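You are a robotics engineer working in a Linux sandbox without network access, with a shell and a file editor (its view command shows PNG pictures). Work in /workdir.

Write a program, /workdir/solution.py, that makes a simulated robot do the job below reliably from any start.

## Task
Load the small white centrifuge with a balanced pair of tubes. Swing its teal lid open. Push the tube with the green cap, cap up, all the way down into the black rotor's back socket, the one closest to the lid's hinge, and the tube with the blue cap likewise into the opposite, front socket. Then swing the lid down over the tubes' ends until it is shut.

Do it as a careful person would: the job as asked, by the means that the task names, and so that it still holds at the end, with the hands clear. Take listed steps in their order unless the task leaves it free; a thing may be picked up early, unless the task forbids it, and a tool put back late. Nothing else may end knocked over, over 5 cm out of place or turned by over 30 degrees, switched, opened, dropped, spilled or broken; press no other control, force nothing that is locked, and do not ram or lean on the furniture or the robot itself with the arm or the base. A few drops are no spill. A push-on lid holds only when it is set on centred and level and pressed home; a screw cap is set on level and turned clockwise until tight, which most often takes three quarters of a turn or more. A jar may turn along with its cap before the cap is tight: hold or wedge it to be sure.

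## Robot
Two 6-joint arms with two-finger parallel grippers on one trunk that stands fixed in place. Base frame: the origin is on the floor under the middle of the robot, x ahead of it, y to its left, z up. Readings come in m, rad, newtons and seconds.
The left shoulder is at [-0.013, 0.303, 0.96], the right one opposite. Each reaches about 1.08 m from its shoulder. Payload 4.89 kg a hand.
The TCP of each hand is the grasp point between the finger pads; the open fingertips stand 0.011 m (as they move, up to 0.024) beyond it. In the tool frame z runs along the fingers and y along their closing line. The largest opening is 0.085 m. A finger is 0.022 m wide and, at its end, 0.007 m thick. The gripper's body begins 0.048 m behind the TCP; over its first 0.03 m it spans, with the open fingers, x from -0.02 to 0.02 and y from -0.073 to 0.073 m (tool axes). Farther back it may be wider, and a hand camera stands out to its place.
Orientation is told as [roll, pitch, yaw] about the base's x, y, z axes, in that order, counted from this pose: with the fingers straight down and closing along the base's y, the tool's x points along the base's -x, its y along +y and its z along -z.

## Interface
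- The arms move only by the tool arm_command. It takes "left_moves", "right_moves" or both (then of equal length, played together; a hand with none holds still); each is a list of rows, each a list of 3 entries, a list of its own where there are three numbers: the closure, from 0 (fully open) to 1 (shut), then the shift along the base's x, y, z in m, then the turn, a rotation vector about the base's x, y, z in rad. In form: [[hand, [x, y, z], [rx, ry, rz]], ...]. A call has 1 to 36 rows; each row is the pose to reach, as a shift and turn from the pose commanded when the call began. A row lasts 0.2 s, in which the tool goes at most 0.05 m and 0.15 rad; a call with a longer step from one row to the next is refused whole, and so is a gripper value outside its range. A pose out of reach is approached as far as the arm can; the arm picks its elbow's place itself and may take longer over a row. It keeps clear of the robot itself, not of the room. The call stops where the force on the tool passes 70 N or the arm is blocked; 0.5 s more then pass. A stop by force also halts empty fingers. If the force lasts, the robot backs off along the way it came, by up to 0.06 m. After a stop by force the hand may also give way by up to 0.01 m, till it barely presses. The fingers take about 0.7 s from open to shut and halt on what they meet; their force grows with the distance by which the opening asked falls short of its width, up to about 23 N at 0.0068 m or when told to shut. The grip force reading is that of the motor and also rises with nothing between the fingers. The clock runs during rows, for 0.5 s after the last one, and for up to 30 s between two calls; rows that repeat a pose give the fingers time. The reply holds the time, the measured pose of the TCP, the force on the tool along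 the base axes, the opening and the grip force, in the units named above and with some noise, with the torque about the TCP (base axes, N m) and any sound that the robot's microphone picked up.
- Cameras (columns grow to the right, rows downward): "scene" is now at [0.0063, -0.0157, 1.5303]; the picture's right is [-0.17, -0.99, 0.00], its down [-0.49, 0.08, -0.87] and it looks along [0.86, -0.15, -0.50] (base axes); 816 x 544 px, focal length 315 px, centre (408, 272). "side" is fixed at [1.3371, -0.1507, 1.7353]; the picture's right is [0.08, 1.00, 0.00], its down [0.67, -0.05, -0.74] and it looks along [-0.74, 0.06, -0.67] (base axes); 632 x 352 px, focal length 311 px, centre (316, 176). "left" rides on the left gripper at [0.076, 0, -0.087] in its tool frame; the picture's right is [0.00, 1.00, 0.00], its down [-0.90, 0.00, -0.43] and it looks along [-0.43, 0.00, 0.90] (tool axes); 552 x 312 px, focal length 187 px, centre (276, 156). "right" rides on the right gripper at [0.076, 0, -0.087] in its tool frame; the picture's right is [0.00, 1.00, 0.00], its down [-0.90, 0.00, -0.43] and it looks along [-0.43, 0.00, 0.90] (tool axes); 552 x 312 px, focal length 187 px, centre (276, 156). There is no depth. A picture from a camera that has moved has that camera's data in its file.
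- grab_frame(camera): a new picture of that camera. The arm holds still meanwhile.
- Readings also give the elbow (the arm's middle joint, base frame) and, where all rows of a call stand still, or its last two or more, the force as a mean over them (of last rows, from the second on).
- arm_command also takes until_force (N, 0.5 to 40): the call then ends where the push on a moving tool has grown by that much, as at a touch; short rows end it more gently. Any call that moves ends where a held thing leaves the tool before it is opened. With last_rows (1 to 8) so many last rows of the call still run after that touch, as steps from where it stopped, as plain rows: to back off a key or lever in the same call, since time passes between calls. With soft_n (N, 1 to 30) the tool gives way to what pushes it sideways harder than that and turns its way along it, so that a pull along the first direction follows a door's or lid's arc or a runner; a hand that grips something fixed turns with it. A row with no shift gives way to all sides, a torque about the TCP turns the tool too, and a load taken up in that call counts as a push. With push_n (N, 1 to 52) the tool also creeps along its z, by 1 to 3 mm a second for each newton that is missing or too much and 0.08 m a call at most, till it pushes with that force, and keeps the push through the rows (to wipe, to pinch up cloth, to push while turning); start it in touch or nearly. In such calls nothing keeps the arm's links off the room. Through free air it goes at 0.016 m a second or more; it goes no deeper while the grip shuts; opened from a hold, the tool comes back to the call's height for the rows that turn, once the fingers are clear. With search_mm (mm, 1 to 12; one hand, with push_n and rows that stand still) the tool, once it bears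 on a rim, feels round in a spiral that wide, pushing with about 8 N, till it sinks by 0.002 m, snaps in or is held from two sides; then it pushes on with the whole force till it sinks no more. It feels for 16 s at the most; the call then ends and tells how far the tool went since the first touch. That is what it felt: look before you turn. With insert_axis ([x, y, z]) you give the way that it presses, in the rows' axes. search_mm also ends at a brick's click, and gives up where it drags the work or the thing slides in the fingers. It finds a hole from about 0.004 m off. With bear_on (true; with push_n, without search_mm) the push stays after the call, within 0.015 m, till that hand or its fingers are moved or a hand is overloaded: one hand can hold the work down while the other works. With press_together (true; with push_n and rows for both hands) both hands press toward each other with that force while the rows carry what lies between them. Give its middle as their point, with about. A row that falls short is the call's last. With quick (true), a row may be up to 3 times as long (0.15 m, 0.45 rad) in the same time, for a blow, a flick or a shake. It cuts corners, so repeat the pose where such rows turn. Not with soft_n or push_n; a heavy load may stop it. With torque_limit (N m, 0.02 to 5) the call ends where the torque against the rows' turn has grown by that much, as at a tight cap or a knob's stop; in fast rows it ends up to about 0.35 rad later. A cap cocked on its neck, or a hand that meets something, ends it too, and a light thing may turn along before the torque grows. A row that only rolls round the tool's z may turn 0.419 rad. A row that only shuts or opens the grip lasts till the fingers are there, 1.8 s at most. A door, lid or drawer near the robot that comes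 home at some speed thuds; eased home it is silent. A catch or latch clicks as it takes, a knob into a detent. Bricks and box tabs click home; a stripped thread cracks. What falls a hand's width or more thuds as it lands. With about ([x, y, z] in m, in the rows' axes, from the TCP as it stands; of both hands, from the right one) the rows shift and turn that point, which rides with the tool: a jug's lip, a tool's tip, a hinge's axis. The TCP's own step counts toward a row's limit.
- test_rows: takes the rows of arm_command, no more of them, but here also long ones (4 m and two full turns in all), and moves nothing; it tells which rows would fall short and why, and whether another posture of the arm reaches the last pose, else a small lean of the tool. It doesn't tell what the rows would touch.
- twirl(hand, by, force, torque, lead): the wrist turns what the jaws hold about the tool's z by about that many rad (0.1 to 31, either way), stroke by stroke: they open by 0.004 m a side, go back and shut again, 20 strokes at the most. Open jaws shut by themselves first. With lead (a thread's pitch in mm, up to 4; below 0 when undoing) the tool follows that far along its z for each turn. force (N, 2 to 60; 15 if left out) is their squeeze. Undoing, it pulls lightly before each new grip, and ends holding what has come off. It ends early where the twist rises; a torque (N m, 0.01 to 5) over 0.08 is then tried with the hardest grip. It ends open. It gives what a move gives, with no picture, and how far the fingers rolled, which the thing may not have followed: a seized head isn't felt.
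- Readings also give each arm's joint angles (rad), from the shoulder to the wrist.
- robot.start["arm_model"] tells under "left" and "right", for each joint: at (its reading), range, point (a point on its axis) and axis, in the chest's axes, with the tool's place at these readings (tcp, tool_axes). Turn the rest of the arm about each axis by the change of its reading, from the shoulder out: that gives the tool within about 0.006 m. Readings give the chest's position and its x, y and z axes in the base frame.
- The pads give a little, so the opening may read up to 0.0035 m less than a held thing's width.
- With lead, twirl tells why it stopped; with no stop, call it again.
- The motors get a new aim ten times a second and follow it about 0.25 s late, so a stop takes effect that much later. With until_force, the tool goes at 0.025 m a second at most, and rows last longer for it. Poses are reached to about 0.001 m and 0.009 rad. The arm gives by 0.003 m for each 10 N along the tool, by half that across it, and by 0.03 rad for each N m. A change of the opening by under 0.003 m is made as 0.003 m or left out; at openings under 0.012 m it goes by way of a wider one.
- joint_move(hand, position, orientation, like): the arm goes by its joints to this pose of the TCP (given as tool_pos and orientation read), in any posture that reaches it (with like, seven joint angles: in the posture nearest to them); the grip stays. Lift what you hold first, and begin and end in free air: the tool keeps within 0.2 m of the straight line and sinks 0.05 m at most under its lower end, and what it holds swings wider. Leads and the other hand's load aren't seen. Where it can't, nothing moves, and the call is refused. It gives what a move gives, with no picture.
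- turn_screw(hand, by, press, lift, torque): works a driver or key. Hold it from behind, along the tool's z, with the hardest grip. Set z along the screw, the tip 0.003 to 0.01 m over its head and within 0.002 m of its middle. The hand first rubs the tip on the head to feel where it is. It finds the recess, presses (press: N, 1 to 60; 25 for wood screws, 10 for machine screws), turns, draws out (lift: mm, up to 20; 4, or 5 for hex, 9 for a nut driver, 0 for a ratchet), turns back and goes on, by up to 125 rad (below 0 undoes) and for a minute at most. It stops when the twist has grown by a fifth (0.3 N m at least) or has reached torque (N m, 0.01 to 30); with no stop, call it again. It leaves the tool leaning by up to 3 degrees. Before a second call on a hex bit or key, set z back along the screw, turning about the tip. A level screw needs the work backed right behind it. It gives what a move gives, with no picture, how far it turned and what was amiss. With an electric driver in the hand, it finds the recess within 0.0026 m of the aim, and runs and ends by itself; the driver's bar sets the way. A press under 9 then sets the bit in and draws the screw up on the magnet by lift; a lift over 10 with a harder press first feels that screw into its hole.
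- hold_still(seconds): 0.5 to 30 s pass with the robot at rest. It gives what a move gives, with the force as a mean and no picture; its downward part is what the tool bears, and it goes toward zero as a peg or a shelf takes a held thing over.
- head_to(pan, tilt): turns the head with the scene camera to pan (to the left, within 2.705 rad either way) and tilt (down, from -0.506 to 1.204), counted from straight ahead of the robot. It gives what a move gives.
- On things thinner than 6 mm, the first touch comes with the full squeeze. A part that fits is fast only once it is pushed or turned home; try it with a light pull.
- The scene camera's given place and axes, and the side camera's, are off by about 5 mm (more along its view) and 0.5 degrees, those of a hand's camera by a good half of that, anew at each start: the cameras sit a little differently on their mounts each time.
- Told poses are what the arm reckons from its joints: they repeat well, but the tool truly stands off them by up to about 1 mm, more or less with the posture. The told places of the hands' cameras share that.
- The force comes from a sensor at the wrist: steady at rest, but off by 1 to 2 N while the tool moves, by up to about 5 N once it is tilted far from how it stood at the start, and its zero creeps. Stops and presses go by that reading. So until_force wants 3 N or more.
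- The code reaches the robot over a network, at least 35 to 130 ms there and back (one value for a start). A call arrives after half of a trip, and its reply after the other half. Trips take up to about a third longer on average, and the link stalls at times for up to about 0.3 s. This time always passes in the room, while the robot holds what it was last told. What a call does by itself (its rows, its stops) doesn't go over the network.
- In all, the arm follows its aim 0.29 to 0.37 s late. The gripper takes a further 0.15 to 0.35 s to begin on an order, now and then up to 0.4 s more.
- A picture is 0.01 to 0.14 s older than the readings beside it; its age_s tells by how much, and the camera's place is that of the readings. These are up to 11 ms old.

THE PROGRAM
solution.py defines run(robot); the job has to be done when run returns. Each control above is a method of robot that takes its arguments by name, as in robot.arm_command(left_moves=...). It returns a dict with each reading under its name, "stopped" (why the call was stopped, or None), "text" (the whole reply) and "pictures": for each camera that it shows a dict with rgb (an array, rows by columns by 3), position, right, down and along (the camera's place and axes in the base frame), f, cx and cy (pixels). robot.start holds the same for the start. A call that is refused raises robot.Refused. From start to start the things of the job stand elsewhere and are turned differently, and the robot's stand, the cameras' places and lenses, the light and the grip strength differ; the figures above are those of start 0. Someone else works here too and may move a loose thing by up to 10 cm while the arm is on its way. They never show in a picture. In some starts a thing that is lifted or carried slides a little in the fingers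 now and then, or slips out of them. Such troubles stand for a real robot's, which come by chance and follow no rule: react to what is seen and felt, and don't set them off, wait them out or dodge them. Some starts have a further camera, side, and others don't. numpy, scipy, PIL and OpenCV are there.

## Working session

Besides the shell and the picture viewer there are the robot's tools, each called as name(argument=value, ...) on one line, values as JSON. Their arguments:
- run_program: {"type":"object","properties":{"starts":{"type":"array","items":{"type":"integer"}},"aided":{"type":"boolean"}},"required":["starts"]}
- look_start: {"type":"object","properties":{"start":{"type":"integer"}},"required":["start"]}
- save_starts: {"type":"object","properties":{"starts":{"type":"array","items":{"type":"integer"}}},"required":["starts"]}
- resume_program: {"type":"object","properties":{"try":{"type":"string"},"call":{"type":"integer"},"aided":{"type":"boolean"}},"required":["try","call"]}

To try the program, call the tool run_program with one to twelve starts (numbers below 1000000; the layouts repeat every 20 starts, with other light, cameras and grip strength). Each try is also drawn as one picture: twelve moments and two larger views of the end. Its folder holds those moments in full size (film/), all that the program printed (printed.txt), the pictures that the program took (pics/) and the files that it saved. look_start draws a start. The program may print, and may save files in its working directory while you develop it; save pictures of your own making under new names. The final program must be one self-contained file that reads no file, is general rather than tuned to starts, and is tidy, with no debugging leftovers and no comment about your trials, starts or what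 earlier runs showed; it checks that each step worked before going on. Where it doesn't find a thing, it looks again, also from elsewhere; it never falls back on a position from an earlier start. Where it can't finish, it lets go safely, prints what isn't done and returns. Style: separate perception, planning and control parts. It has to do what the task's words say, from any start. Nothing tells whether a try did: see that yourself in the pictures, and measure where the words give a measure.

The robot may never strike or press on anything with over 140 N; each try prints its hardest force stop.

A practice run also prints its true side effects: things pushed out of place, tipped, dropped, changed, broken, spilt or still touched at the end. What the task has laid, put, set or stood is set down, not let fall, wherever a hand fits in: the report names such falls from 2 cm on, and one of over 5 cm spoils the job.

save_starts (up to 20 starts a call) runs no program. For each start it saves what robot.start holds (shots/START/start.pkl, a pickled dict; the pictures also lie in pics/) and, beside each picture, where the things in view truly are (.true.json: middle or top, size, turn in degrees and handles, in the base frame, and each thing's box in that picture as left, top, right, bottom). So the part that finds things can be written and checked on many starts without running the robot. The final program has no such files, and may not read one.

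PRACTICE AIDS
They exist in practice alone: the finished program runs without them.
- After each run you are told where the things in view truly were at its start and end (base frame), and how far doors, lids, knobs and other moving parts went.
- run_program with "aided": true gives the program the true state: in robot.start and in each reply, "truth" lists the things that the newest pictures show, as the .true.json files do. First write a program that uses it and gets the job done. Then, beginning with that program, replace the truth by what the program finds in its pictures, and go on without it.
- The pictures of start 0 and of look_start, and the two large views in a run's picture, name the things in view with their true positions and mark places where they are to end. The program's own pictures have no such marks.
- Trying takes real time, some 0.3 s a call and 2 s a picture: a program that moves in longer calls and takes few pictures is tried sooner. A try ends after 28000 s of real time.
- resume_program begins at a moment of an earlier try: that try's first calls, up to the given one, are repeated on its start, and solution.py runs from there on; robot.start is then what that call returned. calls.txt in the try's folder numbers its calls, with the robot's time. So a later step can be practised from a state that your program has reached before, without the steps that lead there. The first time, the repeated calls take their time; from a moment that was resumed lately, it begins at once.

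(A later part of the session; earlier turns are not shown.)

```bash
cd /workdir/dev && ls -la && cat build.sh && cat p0_head.py && cat p1_perc.py
```

```text
total 236
drwxr-xr-x 2 agent agent  4096 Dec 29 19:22 .
drwxr-xr-x 8 agent agent  4096 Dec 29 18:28 ..
-rwxr-xr-x 1 agent agent   256 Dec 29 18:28 build.sh
-rw-r--r-- 1 agent agent  1132 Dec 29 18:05 cam.py
-rw-r--r-- 1 agent agent  1192 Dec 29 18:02 e1.py
-rw-r--r-- 1 agent agent  3540 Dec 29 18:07 e2.py
-rw-r--r-- 1 agent agent  2343 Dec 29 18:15 e3.py
-rw-r--r-- 1 agent agent  1397 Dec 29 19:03 g1.py
-rw-r--r-- 1 agent agent   679 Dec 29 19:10 g2.py
-rw-r--r-- 1 agent agent  1322 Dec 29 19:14 g3.py
-rw-r--r-- 1 agent agent  1242 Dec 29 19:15 g4.py
-rw-r--r-- 1 agent agent  1716 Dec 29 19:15 g5.py
-rw-r--r-- 1 agent agent  1147 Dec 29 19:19 g6.py
-rw-r--r-- 1 agent agent  1018 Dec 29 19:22 g7.py
-rw-r--r-- 1 agent agent  1515 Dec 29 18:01 kin.py
-rw-r--r-- 1 agent agent  1333 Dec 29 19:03 lib.py
-rw-r--r-- 1 agent agent  2405 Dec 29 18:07 lib0.py
-rw-r--r-- 1 agent agent   578 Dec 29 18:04 mont.py
-rw-r--r-- 1 agent agent 15583 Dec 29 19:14 old_p1.py
-rw-r--r-- 1 agent agent  6925 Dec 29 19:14 old_p2.py
-rw-r--r-- 1 agent agent 13381 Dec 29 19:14 old_p3.py
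-rw-r--r-- 1 agent agent  2900 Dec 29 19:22 p0_head.py
-rw-r--r-- 1 agent agent 21132 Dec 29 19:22 p1_perc.py
-rw-r--r-- 1 agent agent 18657 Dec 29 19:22 p2_plan.py
-rw-r--r-- 1 agent agent 16921 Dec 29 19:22 p3_ctrl.py
-rw-r--r-- 1 agent agent  2043 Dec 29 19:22 p9_dev.py
-rw-r--r-- 1 agent agent   900 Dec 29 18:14 pk.py
-rw-r--r-- 1 agent agent   536 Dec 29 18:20 relsum.py
-rw-r--r-- 1 agent agent  1755 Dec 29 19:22 rs.py
-rw-r--r-- 1 agent agent   922 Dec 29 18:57 rv.py
-rw-r--r-- 1 agent agent  1333 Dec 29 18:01 t1.py
-rw-r--r-- 1 agent agent   850 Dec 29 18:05 t2.py
-rw-r--r-- 1 agent agent   628 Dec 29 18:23 t3.py
-rw-r--r-- 1 agent agent  1605 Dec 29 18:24 t4.py
-rw-r--r-- 1 agent agent   575 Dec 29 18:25 t5.py
-rw-r--r-- 1 agent agent  1463 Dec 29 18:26 t6.py
-rw-r--r-- 1 agent agent  1817 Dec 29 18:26 t7.py
-rw-r--r-- 1 agent agent   716 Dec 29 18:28 t8.py
-rw-r--r-- 1 agent agent  2167 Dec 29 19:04 x_drop.py
#!/bin/bash
cd /workdir/dev
if [ "$1" = dev ]; then cat p0_head.py p1_perc.py p2_plan.py p3_ctrl.py p9_dev.py $2 > ../solution.py; else cat p0_head.py p1_perc.py p2_plan.py p3_ctrl.py > ../solution.py; fi
python3 -m py_compile ../solution.py && echo built
"""Load the centrifuge: open the lid, seat the green and the blue tube in the rotor, shut the lid.

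Perception  fits models of the lid, the rotor and the tubes to pictures.
Planning    turns what was seen into tool poses that the arm can reach.
Control     moves the arm, checks each step and repairs what went wrong.

Lengths are in m, angles in rad and forces in N, all in the robot's base frame.
"""
from contextlib import suppress
from dataclasses import dataclass
from functools import lru_cache
from itertools import product

import cv2
import numpy as np
from scipy.linalg import block_diag
from scipy.spatial.transform import Rotation

# Sizes of the things. The centrifuge's frame has its origin in the middle of the hinge,
# x toward the back and z up.
LID_FRONT, LID_BACK = -0.312, -0.005
LID_HALF_WIDTH, LID_HALF_THICKNESS, LID_ROUNDING = 0.160, 0.011, 0.008
HANDLE_REACH, HANDLE_HALF_LENGTH, HANDLE_RADIUS = 0.343, 0.045, 0.0045
HOUSING_TOP, DISC_TOP, BENCH_TOP = -0.012, -0.109, -0.217
BOWL_RADIUS = 0.118
ROTOR_CENTRE = np.array([-0.165, 0.0, -0.067])
SOCKET_ORBIT, SOCKET_DEPTH = 0.062, 0.040
RIM_HALF_SIDE, RIM_HALF_WIDTH = 0.0155, 0.0022
TUBE_LENGTH, TUBE_RADIUS = 0.085, 0.010
CAP_HEIGHT, CAP_RADIUS = 0.014, 0.011
CAP_TO_FOOT = TUBE_LENGTH - CAP_HEIGHT / 2
RACK_HALF_SIZE = np.array([0.087, 0.030, 0.020])
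RACK_SLOTS = (-0.06, -0.02, 0.02, 0.06)
JAW_SPAN, FINGER_REACH, FINGER_HALF_WIDTH = 0.085, 0.023, 0.011

X, Y, Z = np.eye(3)
deg = np.radians


class Unfinished(Exception):
    """The job cannot be carried on."""


def turn(axis, angle=1.0):
    return Rotation.from_rotvec(np.asarray(axis, float) * angle).as_matrix()


def turn_between(start, end):
    return Rotation.from_matrix(end @ start.T).as_rotvec()


def unit(vector):
    return vector / np.linalg.norm(vector, axis=-1, keepdims=True)


def wrap(angle, period=2 * np.pi):
    return (angle + period / 2) % period - period / 2


def heading(yaw):
    return np.array([np.cos(yaw), np.sin(yaw), 0.0])


def place(points, pose):
    """Points of a model in the base frame; a pose is [x, y, z, yaw, pitch]."""
    return np.asarray(points) @ (turn(Z, pose[3]) @ turn(Y, pose[4])).T + pose[:3]




def level_ring(count):
    return np.array([heading(angle) for angle in np.linspace(0, 2 * np.pi, count, False)])


@dataclass
class Tube:
    """A tube, by the middle of its cap and its direction from foot to cap."""
    cap: np.ndarray
    axis: np.ndarray

    @property
    def lean(self):
        return np.arccos(np.clip(self.axis[2], -1, 1))

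    @property
    def pose(self):
        return np.r_[self.cap, np.arctan2(self.axis[1], self.axis[0]), self.lean]

    @property
    def frame(self):
        return turn(Z, self.pose[3]) @ turn(Y, self.lean)

    def at(self, station):
        """The point of the axis that lies so far from the cap toward the foot."""
        return self.cap - station * self.axis


# ======================================================================================
# Perception
# ======================================================================================

def tealness(r, g, b):
    return (np.minimum(g, b + 0.06 * g) - r - 1.5 * np.maximum(b - g, 0)) / (g + 30)


def greenness(r, g, b):
    return np.minimum(g - r, 2 * (g - b)) / (g + 30)


def blueness(r, g, b):
    return (b - np.maximum(r, g)) / (b + 30)


def yellowness(r, g, b):
    return (np.minimum(r, g) - b - 2 * np.maximum(r - g - 0.15 * r, 0)) / (r + 30) - 0.27


def brightness(r, g, b):
    return (r + g + b) / 765


def darkness(r, g, b):
    return -brightness(r, g, b)


def full_colour(r, g, b):
    return np.dstack([r, g, b]) / 255


CAP_SHADES = {"green": greenness, "blue": blueness}


class Mount:
    """How a hand camera sits off its told place: a shift and a turn in its own axes."""

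    def __init__(self):
        self.error = np.zeros(6)
        self.certainty = np.diag(1 / np.array([0.003, 0.003, 0.004, 0.006, 0.006, 0.006]) ** 2)


class View:
    """A picture with its camera. A hand camera has a mount, and fingers in its way."""

    def __init__(self, picture, mount=None, jaw_gap=None):
        self.rgb = np.asarray(picture["rgb"], np.float32)
        self.told_position = np.asarray(picture["position"], float)
        self.told_axes = np.array([picture[key] for key in ("right", "down", "along")], float)
        self.focal = picture["f"]
        self.centre = np.array([picture["cx"], picture["cy"]]) - 0.5
        self.mount = mount or Mount()
        self.jaw_gap = jaw_gap
        self.shades = {}

    def camera(self, error=None):
        error = self.mount.error if error is None else error
        return self.told_position + error[:3] @ self.told_axes, turn(error[3:]) @ self.told_axes

    def depth(self, points):
        position, axes = self.camera()
        return (points - position) @ axes[2]

    def project(self, points, error=None):
        position, axes = self.camera(error)
        local = (points - position) @ axes.T
        return self.centre + self.focal * local[..., :2] / np.maximum(local[..., 2:], 1e-3)

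    def rays(self, pixels):
        flat = (np.asarray(pixels, float) - self.centre) / self.focal
        return flat @ self.camera()[1][:2] + self.camera()[1][2]

    def on_level(self, pixels, height):
        position, rays = self.camera()[0], self.rays(pixels)
        return position + rays * (height - position[2]) / np.minimum(rays[..., 2:], -1e-3)

    def shows(self, pixels):
        """Which pixels lie in the picture and clear of the fingers."""
        size = np.array(self.rgb.shape[1::-1])
        inside = np.all((pixels > 3) & (pixels < size - 4), axis=-1)
        if self.jaw_gap is None:
            return inside
        across, down = np.moveaxis((pixels - self.centre) / self.focal, -1, 0)
        between = (np.abs(across) < 4 * self.jaw_gap - 0.04) & (down < 0.6)
        return inside & ((down < 0.05) | between)

    def shade(self, rule):
        if rule not in self.shades:
            smooth = cv2.GaussianBlur(self.rgb, (0, 0), 0.8)
            self.shades[rule] = rule(*np.moveaxis(smooth, -1, 0)).astype(np.float32)
        return self.shades[rule]

    def sample(self, rule, pixels):
        grid = np.asarray(pixels, np.float32).reshape(len(pixels), -1, 2)
        values = cv2.remap(self.shade(rule), grid, None, cv2.INTER_LINEAR,
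                           borderMode=cv2.BORDER_REPLICATE)
        return values.reshape(np.shape(pixels)[:-1] + values.shape[2:])

    def contrast(self, pixels, step):
        """How much the colour changes between a step before and a step behind some pixels."""
        change = self.sample(full_colour, pixels + step) - self.sample(full_colour, pixels - step)
        return np.linalg.norm(change, axis=-1)

    def patches(self, rule, level):
        """Outlines of the patches where a shade is above a level."""
        mask = (self.shade(rule) > level).astype(np.uint8)
        mask = cv2.morphologyEx(mask, cv2.MORPH_OPEN, np.ones((3, 3), np.uint8))
        outlines = cv2.findContours(mask, cv2.RETR_EXTERNAL, cv2.CHAIN_APPROX_NONE)[0]
        return [outline[:, 0].astype(np.float32) for outline in outlines if len(outline) > 10]


@dataclass
class Body:
    """A convex body. At its outline the colour changes, and its own shade, if it has one, drops."""
    points: np.ndarray
    rule: callable
    spacing: float
    noise: float

    def marks(self, view, pose):
        """Model points on the outline, and the outward direction at each in the picture."""
        ahead = self.points[view.depth(place(self.points, pose)) > 0.03]
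        if len(ahead) < 8:
            return np.zeros((0, 3)), np.zeros((0, 2))
        pixels = view.project(place(ahead, pose))
        hull = cv2.convexHull(pixels.astype(np.float32), returnPoints=False)[:, 0]
        hull = np.append(hull, hull[0])
        sides = np.diff(pixels[hull], axis=0)
        along = np.append(0, np.cumsum(np.linalg.norm(sides, axis=1)))
        steps = np.linspace(0, along[-1], int(np.clip(along[-1] / self.spacing, 16, 600)), False)
        points = np.column_stack([np.interp(steps, along, ahead[hull, i]) for i in range(3)])
        sides = unit(sides[np.searchsorted(along, steps, "right") - 1])
        return points, np.column_stack([sides[:, 1], -sides[:, 0]])

    def response(self, view, pixels, normals, depths):
        if self.rule is None:
            return view.contrast(pixels, normals)
        inside, outside = (np.clip(view.sample(self.rule, pixels + side * 2 * normals), 0, 0.2)
                           for side in (-1, 1))
        return view.contrast(pixels, normals) * np.clip((inside - outside) / 0.08, 0, 1)


@dataclass
class Bars:
    """Thin straight bars whose shade drops at both their sides."""
    ends: np.ndarray
    half_width: float
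    rule: callable
    noise: float

    def marks(self, view, pose):
        """Model points along the bars, and the direction across at each in the picture."""
        points, ways = [], []
        for start, end in self.ends:
            count = int(np.linalg.norm(end - start) / 0.004) + 1
            points.append(np.linspace(start, end, count))
            ways.append(np.tile(0.001 * unit(end - start), (count, 1)))
        points, ways = np.vstack(points), np.vstack(ways)
        sides = view.project(place(points + ways, pose)) - view.project(place(points, pose))
        sides = unit(sides + 1e-9)
        return points, np.column_stack([sides[:, 1], -sides[:, 0]])

    def response(self, view, pixels, normals, depths):
        half = (self.half_width * view.focal / depths)[:, None, None]
        drops = [view.sample(self.rule, pixels + side * (half - 1) * normals)
                 - view.sample(self.rule, pixels + side * (half + 1) * normals) for side in (-1, 1)]
        return np.sqrt(np.maximum(drops[0], 0) * np.maximum(drops[1], 0))


def lid_model():
    reach = [np.linspace(LID_FRONT + LID_ROUNDING, LID_BACK - LID_ROUNDING, 5),
             np.linspace(-1, 1, 5) * (LID_HALF_WIDTH - LID_ROUNDING),
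             np.array([-1, 1]) * (LID_HALF_THICKNESS - LID_ROUNDING)]
    ball = unit(np.array([way for way in product((-1, 0, 1), repeat=3) if any(way)], float))
    points = (np.array(list(product(*reach)))[:, None] + LID_ROUNDING * ball).reshape(-1, 3)
    return Body(points, tealness, spacing=6, noise=6.0)


def handle_model():
    bar, half = -HANDLE_REACH, HANDLE_HALF_LENGTH
    ends = [[[bar, 0.013 - half, 0], [bar, half - 0.013, 0]]]
    ends += [[[bar + 0.012, side * half, 0], [bar + 0.024, side * half, 0]] for side in (-1, 1)]
    return Bars(np.array(ends), HANDLE_RADIUS, darkness, noise=1.2)


def rotor_model():
    quarters = [turn(Z, k * np.pi / 2) for k in range(4)]
    side = np.array([[1, -0.7, 0], [1, 0.7, 0]]) * RIM_HALF_SIDE
    ends = [(side @ edge.T + SOCKET_ORBIT * X) @ socket.T for socket, edge in product(quarters, quarters)]
    return Bars(np.array(ends), RIM_HALF_WIDTH, brightness, noise=2.0)


def rack_model():
    corners = np.array(list(product((-1, 1), (-1, 1), (0, 1))))
    plate, frame = corners * [0.087, 0.030, 0.005], corners * [0.082, 0.017, 0.040]
    return Body(np.vstack([plate, frame]), yellowness, spacing=5, noise=4.0)


def cylinder(radius, low, high):
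    return np.vstack([radius * level_ring(24) + height * Z for height in (low, high)])


LID, HANDLE, ROTOR, RACK = lid_model(), handle_model(), rotor_model(), rack_model()
GLASS = Body(cylinder(TUBE_RADIUS, -CAP_TO_FOOT, 0), None, spacing=3, noise=5.0)
CAPS = {colour: Body(cylinder(CAP_RADIUS, -CAP_HEIGHT / 2, CAP_HEIGHT / 2), shade, spacing=2, noise=2.0)
        for colour, shade in CAP_SHADES.items()}


def trace(part, view, pose, reach):
    """Seek a part's edges within so many pixels of where a pose puts them."""
    points, normals = part.marks(view, pose)
    depths = view.depth(place(points, pose))
    pixels = view.project(place(points, pose))
    keep = view.shows(pixels) & (depths > 0.03)
    points, normals, depths, pixels = points[keep], normals[keep], depths[keep], pixels[keep]
    if not len(points):
        return points, normals, pixels, np.zeros(0, bool)
    offsets = np.arange(-reach, reach + 0.01, 0.25)
    lines = pixels[:, None] + offsets[:, None] * normals[:, None]
    strength = part.response(view, lines, normals[:, None], depths)
    best = np.argmax(strength * (1 - 0.3 * (offsets / reach) ** 2), axis=1)
    found = lines[np.arange(len(best)), best]
    return points, normals, found, (strength.max(axis=1) > 0.02) & view.shows(found)


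@dataclass
class Fit:
    pose: np.ndarray
    support: list
    mount_error: np.ndarray
    mount_certainty: np.ndarray

    def calibrate(self, mount):
        mount.error, mount.certainty = self.mount_error, self.mount_certainty


def fit(parts, views, guess, spread, reaches):
    """Fit a model's pose and the camera's mount to views of one camera, coarse to fine.

    The support tells for each part what share of its edges was found where the fit has them.
    """
    mount = views[0].mount
    prior = np.r_[guess, mount.error]
    certainty = block_diag(np.diag(1 / np.maximum(spread, 1e-6) ** 2), mount.certainty)
    state = prior.copy()
    for reach in reaches:
        mount.error = state[5:].copy()
        traces = [(view, *trace(part, view, state[:5], reach)) for part, view in product(parts, views)]
        owners = np.repeat(np.arange(len(traces)) // len(views), [len(t[1]) for t in traces])
        seen = np.concatenate([t[4] for t in traces])
        trust = seen / np.array([part.noise for part in parts])[owners] ** 2

        def misses(at):
            return np.concatenate([((view.project(place(points, at[:5]), at[5:]) - found) * normals).sum(1)
                                   for view, points, normals, found, _ in traces])

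        for _ in range(4):
            miss = misses(state)
            slopes = np.column_stack([(misses(state + step) - miss) / 1e-5 for step in 1e-5 * np.eye(11)])
            weights = trust / (1 + (miss / max(0.8, reach / 4)) ** 2)
            normal = slopes.T @ (weights[:, None] * slopes) + certainty
            state -= np.linalg.solve(normal, slopes.T @ (weights * miss) + certainty @ (state - prior))
    mount.error = prior[5:]
    hits = seen & (np.abs(misses(state)) < 1.5)
    support = [hits[owners == i].sum() / max(np.sum(owners == i), 12) for i in range(len(parts))]
    return Fit(state[:5], support, state[5:], np.linalg.inv(np.linalg.inv(normal)[5:, 5:]))


def spot_lid(view):
    """Rough pose of the shut lid: the teal patch that is a level oblong of the lid's shape."""
    eye = view.camera()[0]
    length, width = LID_BACK - LID_FRONT, 2 * LID_HALF_WIDTH
    best = None
    for level in (0.05, 0.08, 0.11, 0.15):
        for outline in view.patches(tealness, level):
            if cv2.contourArea(outline) < 900 or view.rays(outline)[:, 2].max() > -0.1:
                continue
            flat = (view.on_level(outline, eye[2] - 1) - eye)[:, :2].astype(np.float32)
            middle, sides, angle = cv2.minAreaRect(flat)
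            drop = np.sqrt(1.08 * length * width / np.prod(sides))
            if max(sides) > 1.4 * min(sides) or cv2.contourArea(flat) < 0.75 * np.prod(sides):
                continue
            yaw = wrap(deg(angle), np.pi / 2)
            hinge = eye + drop * np.array([*middle, -1]) - heading(yaw) * (LID_FRONT + LID_BACK) / 2
            if np.linalg.norm(hinge - eye) > 1.8:
                continue
            found = fit([LID], [view], np.r_[hinge, yaw, 0], np.array([0.1, 0.1, 0.1, 0.3, 0]), (8, 5, 3))
            if found.support[0] > (best.support[0] if best else 0.6):
                best = found
    return best.pose if best else None


def fit_shut_lid(views, guess):
    """The shut lid, by its teal outline and then by its handle; None if the views don't show it."""
    rough = fit([LID], views, guess, np.array([0.05, 0.05, 0.05, 0.1, 0]), (20, 12, 6))
    found = fit([LID, HANDLE], views, rough.pose, np.array([0.05, 0.05, 0.05, 0.1, 0]), (8, 5, 3, 2))
    return found if found.support[0] > 0.4 and found.support[1] > 0.6 else None


def lid_angle(views, hinge, guess):
    """How far the lid stands open; None if the views don't show it."""
    best = None
    for angle in [guess, *deg(np.arange(0, 96, 6))]:
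        found = fit([LID], views, np.r_[hinge[:4], angle], np.array([0, 0, 0, 0, 0.3]), (12, 6, 3))
        if found.support[0] > (best.support[0] + 0.1 if best else 0.4):
            best = found
    return best.pose[4] if best else None


def fit_rotor(views, guess):
    """The rotor, by the bright rims of its sockets; None if the views don't show it."""
    rims = ROTOR.marks(views[0], guess)[0]
    mouths = SOCKET_ORBIT * level_ring(4)

    def contrast(pose):
        return sum(np.median(view.sample(brightness, view.project(place(rims, pose))))
                   - np.median(view.sample(brightness, view.project(place(mouths, pose))))
                   for view in views)

    shifts = (-0.005, 0, 0.005)
    trials = [guess + [dx, dy, dz, spin, 0] for dx, dy, dz in product(shifts, repeat=3)
              for spin in deg(np.arange(-45, 45, 3))]
    found = fit([ROTOR], views, max(trials, key=contrast), np.array([0.02, 0.02, 0.02, 0.2, 0]), (4, 3, 2))
    return found if found.support[0] > 0.6 else None


def spot_caps(view, colour, low, high):
    """Pixels of the patches that have a cap's colour, and its size at a height from low to high."""
    spots = []
    for level in (0.08, 0.13, 0.2):
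        for outline in view.patches(CAP_SHADES[colour], level):
            middle, sides, _ = cv2.minAreaRect(outline)
            middle, sides = np.array(middle), np.array(sides) + 1
            if view.rays(middle)[2] > -0.2 or any(np.linalg.norm(middle - spot) < 5 for spot in spots):
                continue
            small, large = (2 * CAP_RADIUS * view.focal / max(view.depth(view.on_level(middle, height)), 0.05)
                            for height in (low, high))
            slant = np.linalg.norm(view.rays(middle))
            if max(sides) > 0.5 * small and max(sides) < 1.45 * large * slant + 2:
                spots.append(middle)
    return spots


def cap_likeness(view, colour, points):
    """How well a ball of a cap's size at each of some points stands out in a cap's colour, up to 1."""
    pixels = view.project(points)
    radii = CAP_RADIUS * view.focal / np.maximum(view.depth(points), 0.03)
    ring = radii[:, None, None] * level_ring(12)[:, :2]
    inner, outer = (np.clip(view.sample(CAP_SHADES[colour], pixels[:, None] + size * ring) / 0.16, 0, 1)
                    for size in (0.5, 1.8))
    return (inner.mean(axis=1) - outer.mean(axis=1)) * view.shows(pixels)


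def locate_caps(views, colour, low, high):
    """Points at which at least two views agree on something like a cap, the likeliest first."""
    found = []
    for view in views:
        for spot in spot_caps(view, colour, low, high):
            line = view.on_level(spot, np.arange(low, high, 0.002)[:, None])
            likeness = np.sort([cap_likeness(other, colour, line) for other in views], axis=0)
            best = np.argmax(likeness.sum(axis=0))
            if likeness[-2, best] > 0.35:
                found.append((likeness[:, best].sum(), line[best]))
    caps = []
    for _, point in sorted(found, key=lambda entry: -entry[0]):
        if all(np.linalg.norm(point - cap) > 0.02 for cap in caps):
            caps.append(point)
    return caps


def glass_likeness(views, cap, axes):
    """How well the views have the two straight sides of a tube that runs from a cap along each axis."""
    spine = cap - np.linspace(0.012, CAP_TO_FOOT - 0.003, 14)[:, None] * axes[:, None]
    total, count = 0, 6
    for view in views:
        across = unit(np.cross(axes, cap - view.camera()[0]) + 1e-9)[:, None]
        out = unit(view.project(spine + 0.001 * across) - view.project(spine))
        bare = (np.linalg.norm(view.project(spine) - view.project(cap), axis=-1)
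                > CAP_RADIUS * view.focal / view.depth(cap))
        sides = []
        for side in (-1, 1):
            pixels = view.project(spine + side * TUBE_RADIUS * across)
            edge = np.max([view.contrast(pixels + shift * out, out)
                           - view.contrast(pixels + shift * out, out[..., ::-1] * [1, -1])
                           for shift in (-1, 0, 1)], axis=0)
            sides.append(np.clip(edge / 0.1, 0, 1) * view.shows(pixels))
        total = total + (np.sqrt(sides[0] * sides[1]) * bare).sum(axis=1)
        count = count + bare.sum(axis=1)
    return total / count


def unrest(height, axes):
    """How far a tube with its cap so high above the floor is from lying level or resting on one end."""
    rise = axes[..., 2]
    foot = height - CAP_TO_FOOT * rise - TUBE_RADIUS * np.sqrt(1 - np.minimum(rise ** 2, 1))
    level = CAP_TO_FOOT * np.abs(rise) + 3 * max(height - 0.06, 0)
    on_cap = 0.015 + max(height - 0.02, 0)
    return np.maximum(-foot, np.minimum(np.minimum(foot, level), on_cap))


def refit_tube(views, colour, tube, free_lean=False, hold_height=False):
    """A tube fitted from a close guess, and what share of its cap's outline was found."""
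    spread = np.array([0.02, 0.02, 0.02 * (not hold_height), 0.3 * (tube.lean > 0), 0.3 * free_lean])
    found = fit([CAPS[colour], GLASS], views, tube.pose, spread, (4, 3, 2))
    return Tube(found.pose[:3], place(Z, found.pose) - found.pose[:3]), found.support[0]


def fit_tube(views, colour, cap, floor):
    """A tube in any pose of rest, from a rough place of its cap, and the fit's merit from 0 to 2."""
    cap = fit([CAPS[colour]], views, np.r_[cap, 0, 0], np.array([0.02, 0.02, 0.02, 0, 0]), (6, 4)).pose[:3]
    axes = np.vstack([np.sin(lean) * level_ring(int(90 * np.sin(lean))) + np.cos(lean) * Z
                      for lean in deg(np.arange(12, 180, 6))])
    scores = glass_likeness(views, cap, axes) - 12 * unrest(cap[2] - floor, axes)
    trials = [refit_tube(views, colour, Tube(cap, Z))]
    for _ in range(4):
        axis = axes[np.argmax(scores)]
        scores[axes @ axis > np.cos(deg(20))] = -np.inf
        tube, support = refit_tube(views, colour, Tube(cap, axis), free_lean=True)
        if tube.lean < deg(12):
            continue
        if abs(tube.axis[2]) < 0.2 and tube.cap[2] < floor + CAP_RADIUS + 0.005:
            tube, support = refit_tube(views, colour, Tube(tube.cap, heading(tube.pose[3])))
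        trials.append((tube, support))

    def merit(trial):
        tube, support = trial
        return (support + glass_likeness(views, tube.cap, tube.axis[None])[0]
                - 12 * unrest(tube.cap[2] - floor, tube.axis) + 0.15 * (tube.lean == 0))

    best = max(trials, key=merit)
    return best[0], merit(best)


def fit_rack(views, bench):
    """Pose of the yellow rack; None if the views don't show it."""
    best = None
    for view in views:
        for outline in view.patches(yellowness, 0.08):
            flat = view.on_level(outline, bench + 0.02)[:, :2].astype(np.float32)
            middle, sides, angle = cv2.minAreaRect(flat)
            if 0.12 < max(sides) < 0.25:
                guess = np.r_[middle, bench, deg(angle if sides[0] > sides[1] else angle + 90), 0]
                found = fit([RACK], views, guess, np.array([0.03, 0.03, 0.003, 0.3, 0]), (10, 6, 3))
                if found.support[0] > (best.support[0] if best else 0.4):
                    best = found
    return best.pose if best else None


def free_room(views, grid):
    """For a grid of points on the bench, how far each is from anything but plain bench."""
    seen, busy = np.zeros((2, *grid.shape[:2]), bool)
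    for view in views:
        pixels = view.project(grid)
        edges = np.hypot(*(view.contrast(pixels, step) for step in 1.5 * np.eye(2))) > 0.12
        seen |= view.shows(pixels)
        busy |= view.shows(pixels) & edges
    plain = np.pad(seen & ~busy, 1).astype(np.uint8)
    return cv2.distanceTransform(plain, cv2.DIST_L2, 5)[1:-1, 1:-1] * np.linalg.norm(grid[0, 1] - grid[0, 0])
```

```bash
cd /workdir/dev && cat p2_plan.py
```

```text
# ======================================================================================
# Planning
# ======================================================================================

FINGERS_DOWN = np.diag([-1.0, 1.0, -1.0])
LEAST_ELBOW_BEND = 0.35
BAR_DEPTH = 0.005
WIDEST_SWING = deg(88)
STEEPEST_TILT = deg(56)
FRONT_STRIP = 0.2


@dataclass
class Pose:
    position: np.ndarray
    rotation: np.ndarray

    def shifted(self, shift):
        return Pose(self.position + shift, self.rotation)

    def backed(self, distance):
        return self.shifted(-distance * self.rotation[:, 2])

    def raised_to(self, height):
        return self.shifted(max(height - self.position[2], 0) * Z)

    def carries(self, points):
        return points @ self.rotation.T + self.position


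def tool(tilt=0.0, yaw=0.0, roll=0.0):
    """Fingers tilted from straight down toward a heading, and rolled about their own axis."""
    return turn(Z, yaw) @ turn(Y, -tilt) @ FINGERS_DOWN @ turn(Z, roll)


def swing_and_roll(rotation):
    """An orientation as the shortest swing of the fingers from straight down, and a roll about them."""
    way = rotation[:, 2]
    swing = unit(np.cross(-Z, way) + 1e-12) * np.arccos(np.clip(-way[2], -1, 1))
    rolled = FINGERS_DOWN @ turn(-swing) @ rotation
    return np.r_[swing, np.arctan2(rolled[1, 0], rolled[0, 0])]


def way_between(start, goal, stride):
    """Poses along a straight way. The wrist never rolls through its back, where its range ends."""
    first, last = swing_and_roll(start.rotation), swing_and_roll(goal.rotation)
    shift = goal.position - start.position
    count = int(max(np.linalg.norm(shift) / stride, np.linalg.norm(last - first) / 0.115)) + 1
    return [Pose(start.position + shift * k / count, turn(angles[:3]) @ FINGERS_DOWN @ turn(Z, angles[3]))
            for k, angles in enumerate(np.linspace(first, last, count + 1)) if k]


@lru_cache
def hand_shape(gap):
    """Points on the outside of the gripper and its camera, in the tool's frame."""
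    pad, tip = gap / 2, FINGER_REACH
    outline = np.array([(-0.26, 0.055, 0.055), (-0.17, 0.042, 0.042), (-0.095, 0.038, 0.04),
                        (-0.08, 0.02, 0.066), (-0.07, 0.02, 0.066), (tip - 0.047, 0.014, pad + 0.032),
                        (tip - 0.02, 0.011, pad + 0.0145), (tip - 0.017, 0.011, pad + 0.008),
                        (tip, 0.011, pad + 0.007)])
    points = list(product((0.05, 0.08, 0.105), (-0.024, 0, 0.024), (-0.125, -0.076)))
    for z in np.r_[outline[:, 0], np.arange(-0.23, -0.1, 0.03), np.arange(-0.06, tip, 0.011)]:
        thick, wide = (np.interp(z, outline[:, 0], outline[:, i]) for i in (1, 2))
        inner = pad if z > -0.048 else wide / 3
        points += product((-thick, 0, thick), (-wide, -inner, inner, wide), [z])
    return np.array(points)


@dataclass
class Block:
    middle: np.ndarray
    half_size: np.ndarray
    rotation: np.ndarray

    def distance(self, points):
        beyond = np.abs((points - self.middle) @ self.rotation) - self.half_size
        return np.linalg.norm(np.maximum(beyond, 0), axis=-1) + np.minimum(beyond.max(axis=-1), 0)


def tube_block(tube):
    half_size = np.array([CAP_RADIUS, CAP_RADIUS, TUBE_LENGTH / 2])
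    return Block(tube.at(CAP_TO_FOOT - TUBE_LENGTH / 2), half_size, tube.frame)


@dataclass
class Grip:
    """A way to take a tube. The slant is the fingers' tilt when the tube is held upright."""
    tube: Tube
    pose: Pose
    gap: float
    slant: float

    @property
    def can_stand(self):
        return abs(self.slant) < STEEPEST_TILT

    @property
    def approach(self):
        return self.pose.backed(0.035).shifted(0.02 * Z)

    def moved(self, cap, lean, yaw):
        """The same grip with the tube elsewhere, leaning in the plane between the pads."""
        rotation = tool(self.slant - lean, yaw)
        change = rotation @ self.pose.rotation.T
        pose = Pose(cap + change @ (self.pose.position - self.tube.cap), rotation)
        return Grip(Tube(cap, change @ self.tube.axis), pose, self.gap, self.slant)


class Chain:
    """One arm's kinematics, to tell which poses it reaches with some bend left in the elbow."""

    def __init__(self, start, hand):
        model = start["arm_model"][hand]
        chest, origin = np.array(start["chest axes"]), np.array(start["chest position"])
        self.joints = np.linalg.norm(model["axis"], axis=1) > 0.5
        self.rest = np.array(model["at"])[self.joints]
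        self.axes = unit(np.array(model["axis"])[self.joints] @ chest)
        self.points = np.array(model["point"])[self.joints] @ chest + origin
        self.tool = Pose(np.array(model["tcp"]) @ chest + origin, (np.array(model["tool_axes"]) @ chest).T)
        self.low, self.high = (np.array(model["range"])[self.joints] + [0.05, -0.05]).T
        self.low[2] = LEAST_ELBOW_BEND

    def forward(self, angles):
        rotation, shift, points, axes = np.eye(3), np.zeros(3), [], []
        for point, axis, angle in zip(self.points, self.axes, angles - self.rest):
            points.append(rotation @ point + shift)
            axes.append(rotation @ axis)
            rotation = rotation @ turn(axis, angle)
            shift = points[-1] - rotation @ point
        pose = Pose(rotation @ self.tool.position + shift, rotation @ self.tool.rotation)
        return pose, np.array(points), np.array(axes)

    def solve(self, goal):
        """Joint angles for a pose, in the posture that the arm starts in; None if out of reach."""
        angles = self.rest.copy()
        for _ in range(60):
            pose, points, axes = self.forward(angles)
            miss = np.r_[goal.position - pose.position, 0.3 * turn_between(pose.rotation, goal.rotation)]
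            if np.linalg.norm(miss) < 2e-4:
                return angles
            slopes = np.hstack([np.cross(axes, pose.position - points), 0.3 * axes]).T
            step = slopes.T @ np.linalg.solve(slopes @ slopes.T + 1e-4 * np.eye(6), miss)
            angles = np.clip(angles + step * min(1, 0.3 / np.abs(step).max()), self.low, self.high)
        return None

    def reaches(self, *poses):
        return all(self.solve(pose) is not None for pose in poses)


class Scene:
    """What is known of the centrifuge and of the things round it."""

    def __init__(self, hinge):
        self.hinge = hinge
        self.lid = 0.0
        self.rotor = np.r_[self.point(ROTOR_CENTRE), self.yaw, 0]
        self.rack = None
        self.in_bowl = {}

    @property
    def yaw(self):
        return self.hinge[3]

    def point(self, local):
        return place(local, self.hinge)

    def local(self, points):
        return (points - self.hinge[:3]) @ turn(Z, self.yaw)

    def level(self, local_height):
        return self.hinge[2] + local_height

    def bar(self, angle):
        return self.point(turn(Y, angle) @ (-HANDLE_REACH * X))

    def off_centre(self, points):
        return np.linalg.norm((points - self.rotor[:3])[..., :2], axis=-1)

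    def floor(self, points):
        """The height of what lies under some points: the rotor's disc, the housing or the bench."""
        housed = np.all(np.abs(self.local(points) - ROTOR_CENTRE)[..., :2] < 0.15, axis=-1)
        in_bowl = self.off_centre(points) < BOWL_RADIUS + 0.003
        return self.level(np.where(in_bowl, DISC_TOP, np.where(housed, HOUSING_TOP, BENCH_TOP)))

    def seat(self, colour, spin=None):
        """Where a tube's cap is when the tube is all the way down in its socket."""
        out = heading(self.rotor[3] if spin is None else spin) * (1 if colour == "green" else -1)
        return self.rotor[:3] + SOCKET_ORBIT * out + (CAP_TO_FOOT - SOCKET_DEPTH) * Z

    def in_socket(self, colour, slack):
        """Whether a tube was seen upright in its socket, at most so far from all the way down."""
        tube = self.in_bowl.get(colour)
        if tube is None or tube.lean > 0:
            return False
        miss = tube.cap - self.seat(colour)
        return np.linalg.norm(miss[:2]) < 0.009 and abs(miss[2]) < slack

    def fixed_clearance(self, points):
        """How far points are from the centrifuge, save for the disc that is the floor of its bowl."""
        local = self.local(points)

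        def block(middle, half_size, rotation=np.eye(3)):
            return Block(np.array(middle), np.array(half_size), rotation).distance(local)

        swing, spin = turn(Y, self.lid), turn(Z, self.rotor[3] - self.yaw)
        centre = self.local(self.rotor[:3])
        housing = block([-0.165, 0, HOUSING_TOP - 0.11], [0.155, 0.16, 0.11])
        console = block([-0.365, 0, -0.16], [0.046, 0.16, 0.06])
        parts = [np.maximum(housing, BOWL_RADIUS - self.off_centre(points)),
                 np.maximum(console, (local - [-0.36, 0, -0.138]) @ [-0.62, 0, 0.78]),
                 block([-0.372, 0, -0.148], [0.03, 0.1, 0.02], turn(Y, -0.67)),
                 block(swing @ [-0.175, 0, 0], [0.175, LID_HALF_WIDTH, LID_HALF_THICKNESS], swing),
                 block(centre - 0.01 * Z, [0.011, 0.011, 0.028])]
        parts += [block(centre + SOCKET_ORBIT * spin @ out - 0.025 * Z, [0.018, 0.018, 0.025], spin)
                  for out in level_ring(4)]
        return np.min(parts, axis=0)

    def clearance(self, points, target):
        """How far points are from everything known but the floor and the tube that is being handled."""
        tubes, blocks = list(self.in_bowl.values()), []
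        if self.rack is not None:
            blocks.append(Block(self.rack[:3] + RACK_HALF_SIZE[2] * Z, RACK_HALF_SIZE, turn(Z, self.rack[3])))
            tubes += [Tube(place([slot, 0, CAP_TO_FOOT + 0.005], self.rack), Z) for slot in RACK_SLOTS]
        blocks += [tube_block(tube) for tube in tubes if np.linalg.norm(tube.cap - target.cap) > 0.018]
        return np.min([self.fixed_clearance(points)] + [block.distance(points) for block in blocks], axis=0)

    def could_be_cap(self, point):
        """Whether a point is free and within the work space, unlike green keys and mirror images."""
        local = self.local(point)
        return (-0.85 < local[0] < 0 and abs(local[1]) < 0.4 and point[2] > self.floor(point) - 0.005
                and self.fixed_clearance(point) > 0.002)

    def bench_grid(self):
        """Points on the bench in front of the centrifuge."""
        xs, ys = np.meshgrid(np.arange(-0.8, -0.41, 0.005), np.arange(-FRONT_STRIP, FRONT_STRIP, 0.005))
        return self.point(np.dstack([xs, ys, np.full_like(xs, BENCH_TOP)]))


class Planner:
    """Tool poses for one arm in the scene."""

    def __init__(self, chain, scene):
        self.chain, self.scene = chain, scene

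    @property
    def side(self):
        """1 if the arm comes from the centrifuge's right, -1 if from its left."""
        return 1 if self.scene.local(self.chain.points[0])[1] < 0 else -1

    @property
    def travel_height(self):
        """A height of the hand at which a hanging tube clears the housing."""
        return self.scene.level(HOUSING_TOP) + CAP_TO_FOOT + 0.03

    def tilted(self, tilt, roll=0.0):
        return tool(tilt, self.scene.yaw, self.side * roll)

    def gate(self, rotation):
        """A pose in front of the housing, from which the ways to the lid, rotor and bench are free."""
        return Pose(self.scene.point([LID_FRONT - 0.1, 0, 0.17]), rotation)

    def route(self, start, goal):
        """Straight up, across at the travel height, and straight down."""
        clear = start.raised_to(self.travel_height - 0.06)
        turned = Pose(start.position, goal.rotation).raised_to(self.travel_height)
        over = goal.raised_to(self.travel_height)
        return [clear, turned, over, goal] if self.chain.reaches(turned) else \
            [start.raised_to(self.travel_height), over, goal]

    # ---- the lid

    def handle_grip(self, angle):
        """The jaws round the handle's bar. The hand stays nearly level, so the bar turns in them."""
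        dip = np.interp(angle, [0, deg(75)], deg([30, 3]))
        level = tool(np.pi / 2, self.side * deg(15), self.side * np.pi / 2)
        return Pose(self.scene.bar(angle), turn(Z, self.scene.yaw) @ turn(Y, dip) @ level).backed(BAR_DEPTH)

    def handle_gap(self):
        """With the lid up, the lower finger has only the slot between bar and lid to open into."""
        return np.interp(self.scene.lid, deg([0, 40]), [0.034, 0.024])

    def angle_at(self, pose):
        """The lid's angle when a hand at this pose holds the bar."""
        local = self.scene.local(pose.backed(-BAR_DEPTH).position)
        return np.arctan2(local[2], -local[0])

    def widest_swing(self):
        angles = np.arange(WIDEST_SWING, 0, -deg(1))
        return next((angle for angle in angles if self.chain.reaches(self.handle_grip(angle))), 0.0)

    def handle_lookouts(self):
        """Views of the shut lid from three sides, which also bring out the error of the camera's mount."""
        return [Pose(self.scene.bar(0), self.tilted(deg(tilt), deg(roll))).backed(distance)
                for tilt, roll, distance in ((35, -80, 0.11), (12, 0, 0.15), (35, 80, 0.11))]

    def lid_lookouts(self):
        near = self.handle_grip(self.scene.lid).backed(0.09)
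        return [near.backed(0.04).shifted(0.08 * Z), near]

    # ---- views of the rotor and the bench

    def least_tilt(self, position, first, rolls=(0,)):
        """The tilt of the fingers, from a first choice on, with which the arm gets to a position."""
        for tilt in np.arange(first, deg(46), deg(2.5)):
            if self.chain.reaches(*(Pose(position, self.tilted(tilt, roll)) for roll in rolls)):
                return tilt
        raise Unfinished("a place that the job needs is out of reach")

    def lookouts(self, position, rolls):
        tilt = self.least_tilt(position, deg(5), deg(rolls))
        return [Pose(position, self.tilted(tilt, roll)) for roll in deg(rolls)]

    def rotor_lookouts(self, rise):
        return self.lookouts(self.scene.point(ROTOR_CENTRE + [-0.01, 0, 0.11 + rise]), (-100, 0, 100))

    def bench_lookouts(self):
        spots = ((-0.6, 0.06), (-0.52, -0.07), (-0.47, 0.1), (-0.62, -0.1))
        return [Pose(self.scene.point([x, y, 0.16]), self.tilted(0)) for x, y in spots]

    def close_lookouts(self, cap):
        """Views of a cap from three sides, as low as the things round it allow."""
        local = np.clip(self.scene.local(cap), [-1, -0.14, BENCH_TOP + 0.07], [0, 0.14, 0])
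        for rise in np.arange(0.08, 0.3, 0.02):
            poses = self.lookouts(self.scene.point(local + rise * Z), (80, 0, -80))
            points = np.vstack([pose.carries(hand_shape(JAW_SPAN)) for pose in poses])
            if self.scene.fixed_clearance(points).min() > 0.025:
                break
        return poses

    # ---- grips on a tube

    def socket_tilt(self, colour):
        return self.least_tilt(np.r_[self.scene.seat(colour)[:2], self.travel_height], deg(15))

    def room_for(self, grip, target):
        """The least clearance of the open hand at a grip and on its way there."""
        poses = [grip.pose, grip.pose.backed(0.018), grip.approach]
        poses += [grip.approach.shifted(rise * Z) for rise in (0.03, 0.07)]
        points = np.vstack([pose.carries(hand_shape(grip.gap)) for pose in poses])
        if np.any(points[:, 2] < self.scene.floor(target.cap) - 0.004):
            return -1.0
        return self.scene.clearance(points, target).min()

    def awkwardness(self, grip):
        """Grows with the hand's tilt and roll, and with how much of it leaves the free strip of bench."""
        angles = swing_and_roll(grip.pose.rotation)
        if np.linalg.norm(angles[:3]) > STEEPEST_TILT or abs(angles[3]) > deg(155):
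            return np.inf
        local = self.scene.local(grip.pose.carries(hand_shape(grip.gap)))
        astray = np.mean((np.abs(local[:, 1]) > FRONT_STRIP) & (local[:, 2] < 0))
        return 0.3 * np.linalg.norm(angles[:3]) + 0.1 * abs(angles[3]) + 3 * astray

    def choose(self, options, target):
        """Of some grips, each with a cost of its own, the best that is clear and in reach; or None."""
        costs = [cost + self.awkwardness(grip) for grip, cost in options]
        best, best_cost = None, np.inf
        for index in np.argsort(costs):
            if costs[index] >= best_cost:
                break
            grip = options[index][0]
            room = self.room_for(grip, target)
            cost = costs[index] + 100 * max(0.012 - room, 0)
            poses = grip.pose, grip.approach.raised_to(self.travel_height), grip.pose.raised_to(self.travel_height)
            if room > 0 and cost < best_cost and self.chain.reaches(*poses):
                best, best_cost = grip, cost
        return best

    def grip_for(self, tube, socket_tilt):
        """A grip fit for the socket if there is one, else one to stand the tube up with, else any."""
        options = []
        for about in np.linspace(0, 2 * np.pi, 36, False):
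            if tube.lean == 0:
                pose = Pose(tube.cap, tool(socket_tilt, about))
                options += [(Grip(tube, pose, gap, socket_tilt), cost) for gap, cost in ((0.042, 0), (0.032, 0.3))]
            for slant, sign in product(deg([15, 30, 45, 55, 70, 90, 110, 135]), (1, -1)):
                rotation = tube.frame @ tool(sign * slant, about)
                if -rotation[2, 2] < np.cos(STEEPEST_TILT):
                    continue
                inset = (0.009 - FINGER_HALF_WIDTH * abs(np.cos(slant))) / np.sin(slant)
                depth = FINGER_REACH - max(inset, 0) if slant > deg(40) else 0.008
                stations = (0.008,) if slant < STEEPEST_TILT else (0.0, 0.018, 0.035, 0.052, 0.068)
                for station, (gap, cost) in product(stations, ((0.042, 2), (0.03, 2.3))):
                    grip = Grip(tube, Pose(tube.at(station), rotation).backed(depth), gap, sign * slant)
                    options.append((grip, cost + (not grip.can_stand) * (1.5 + 4 * abs(station - 0.035))))
        return self.choose(options, tube)

    def put_down(self, grip, spot):
        """The grip moved to a spot on the bench: standing the tube if it can, else laying it down."""
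        if grip.can_stand:
            places = [grip.moved(spot + CAP_TO_FOOT * Z, 0, yaw) for yaw in np.linspace(0, 2 * np.pi, 24, False)]
        else:
            lean = np.sign(grip.slant) * np.pi / 2
            yaws = self.scene.yaw + deg([90, -90, 60, -60, 120, -120])
            places = [grip.moved(spot + CAP_RADIUS * Z + 0.035 * np.sign(lean) * heading(yaw), lean, yaw)
                      for yaw in yaws]
        return self.choose([(moved, 0) for moved in places], grip.tube)
```

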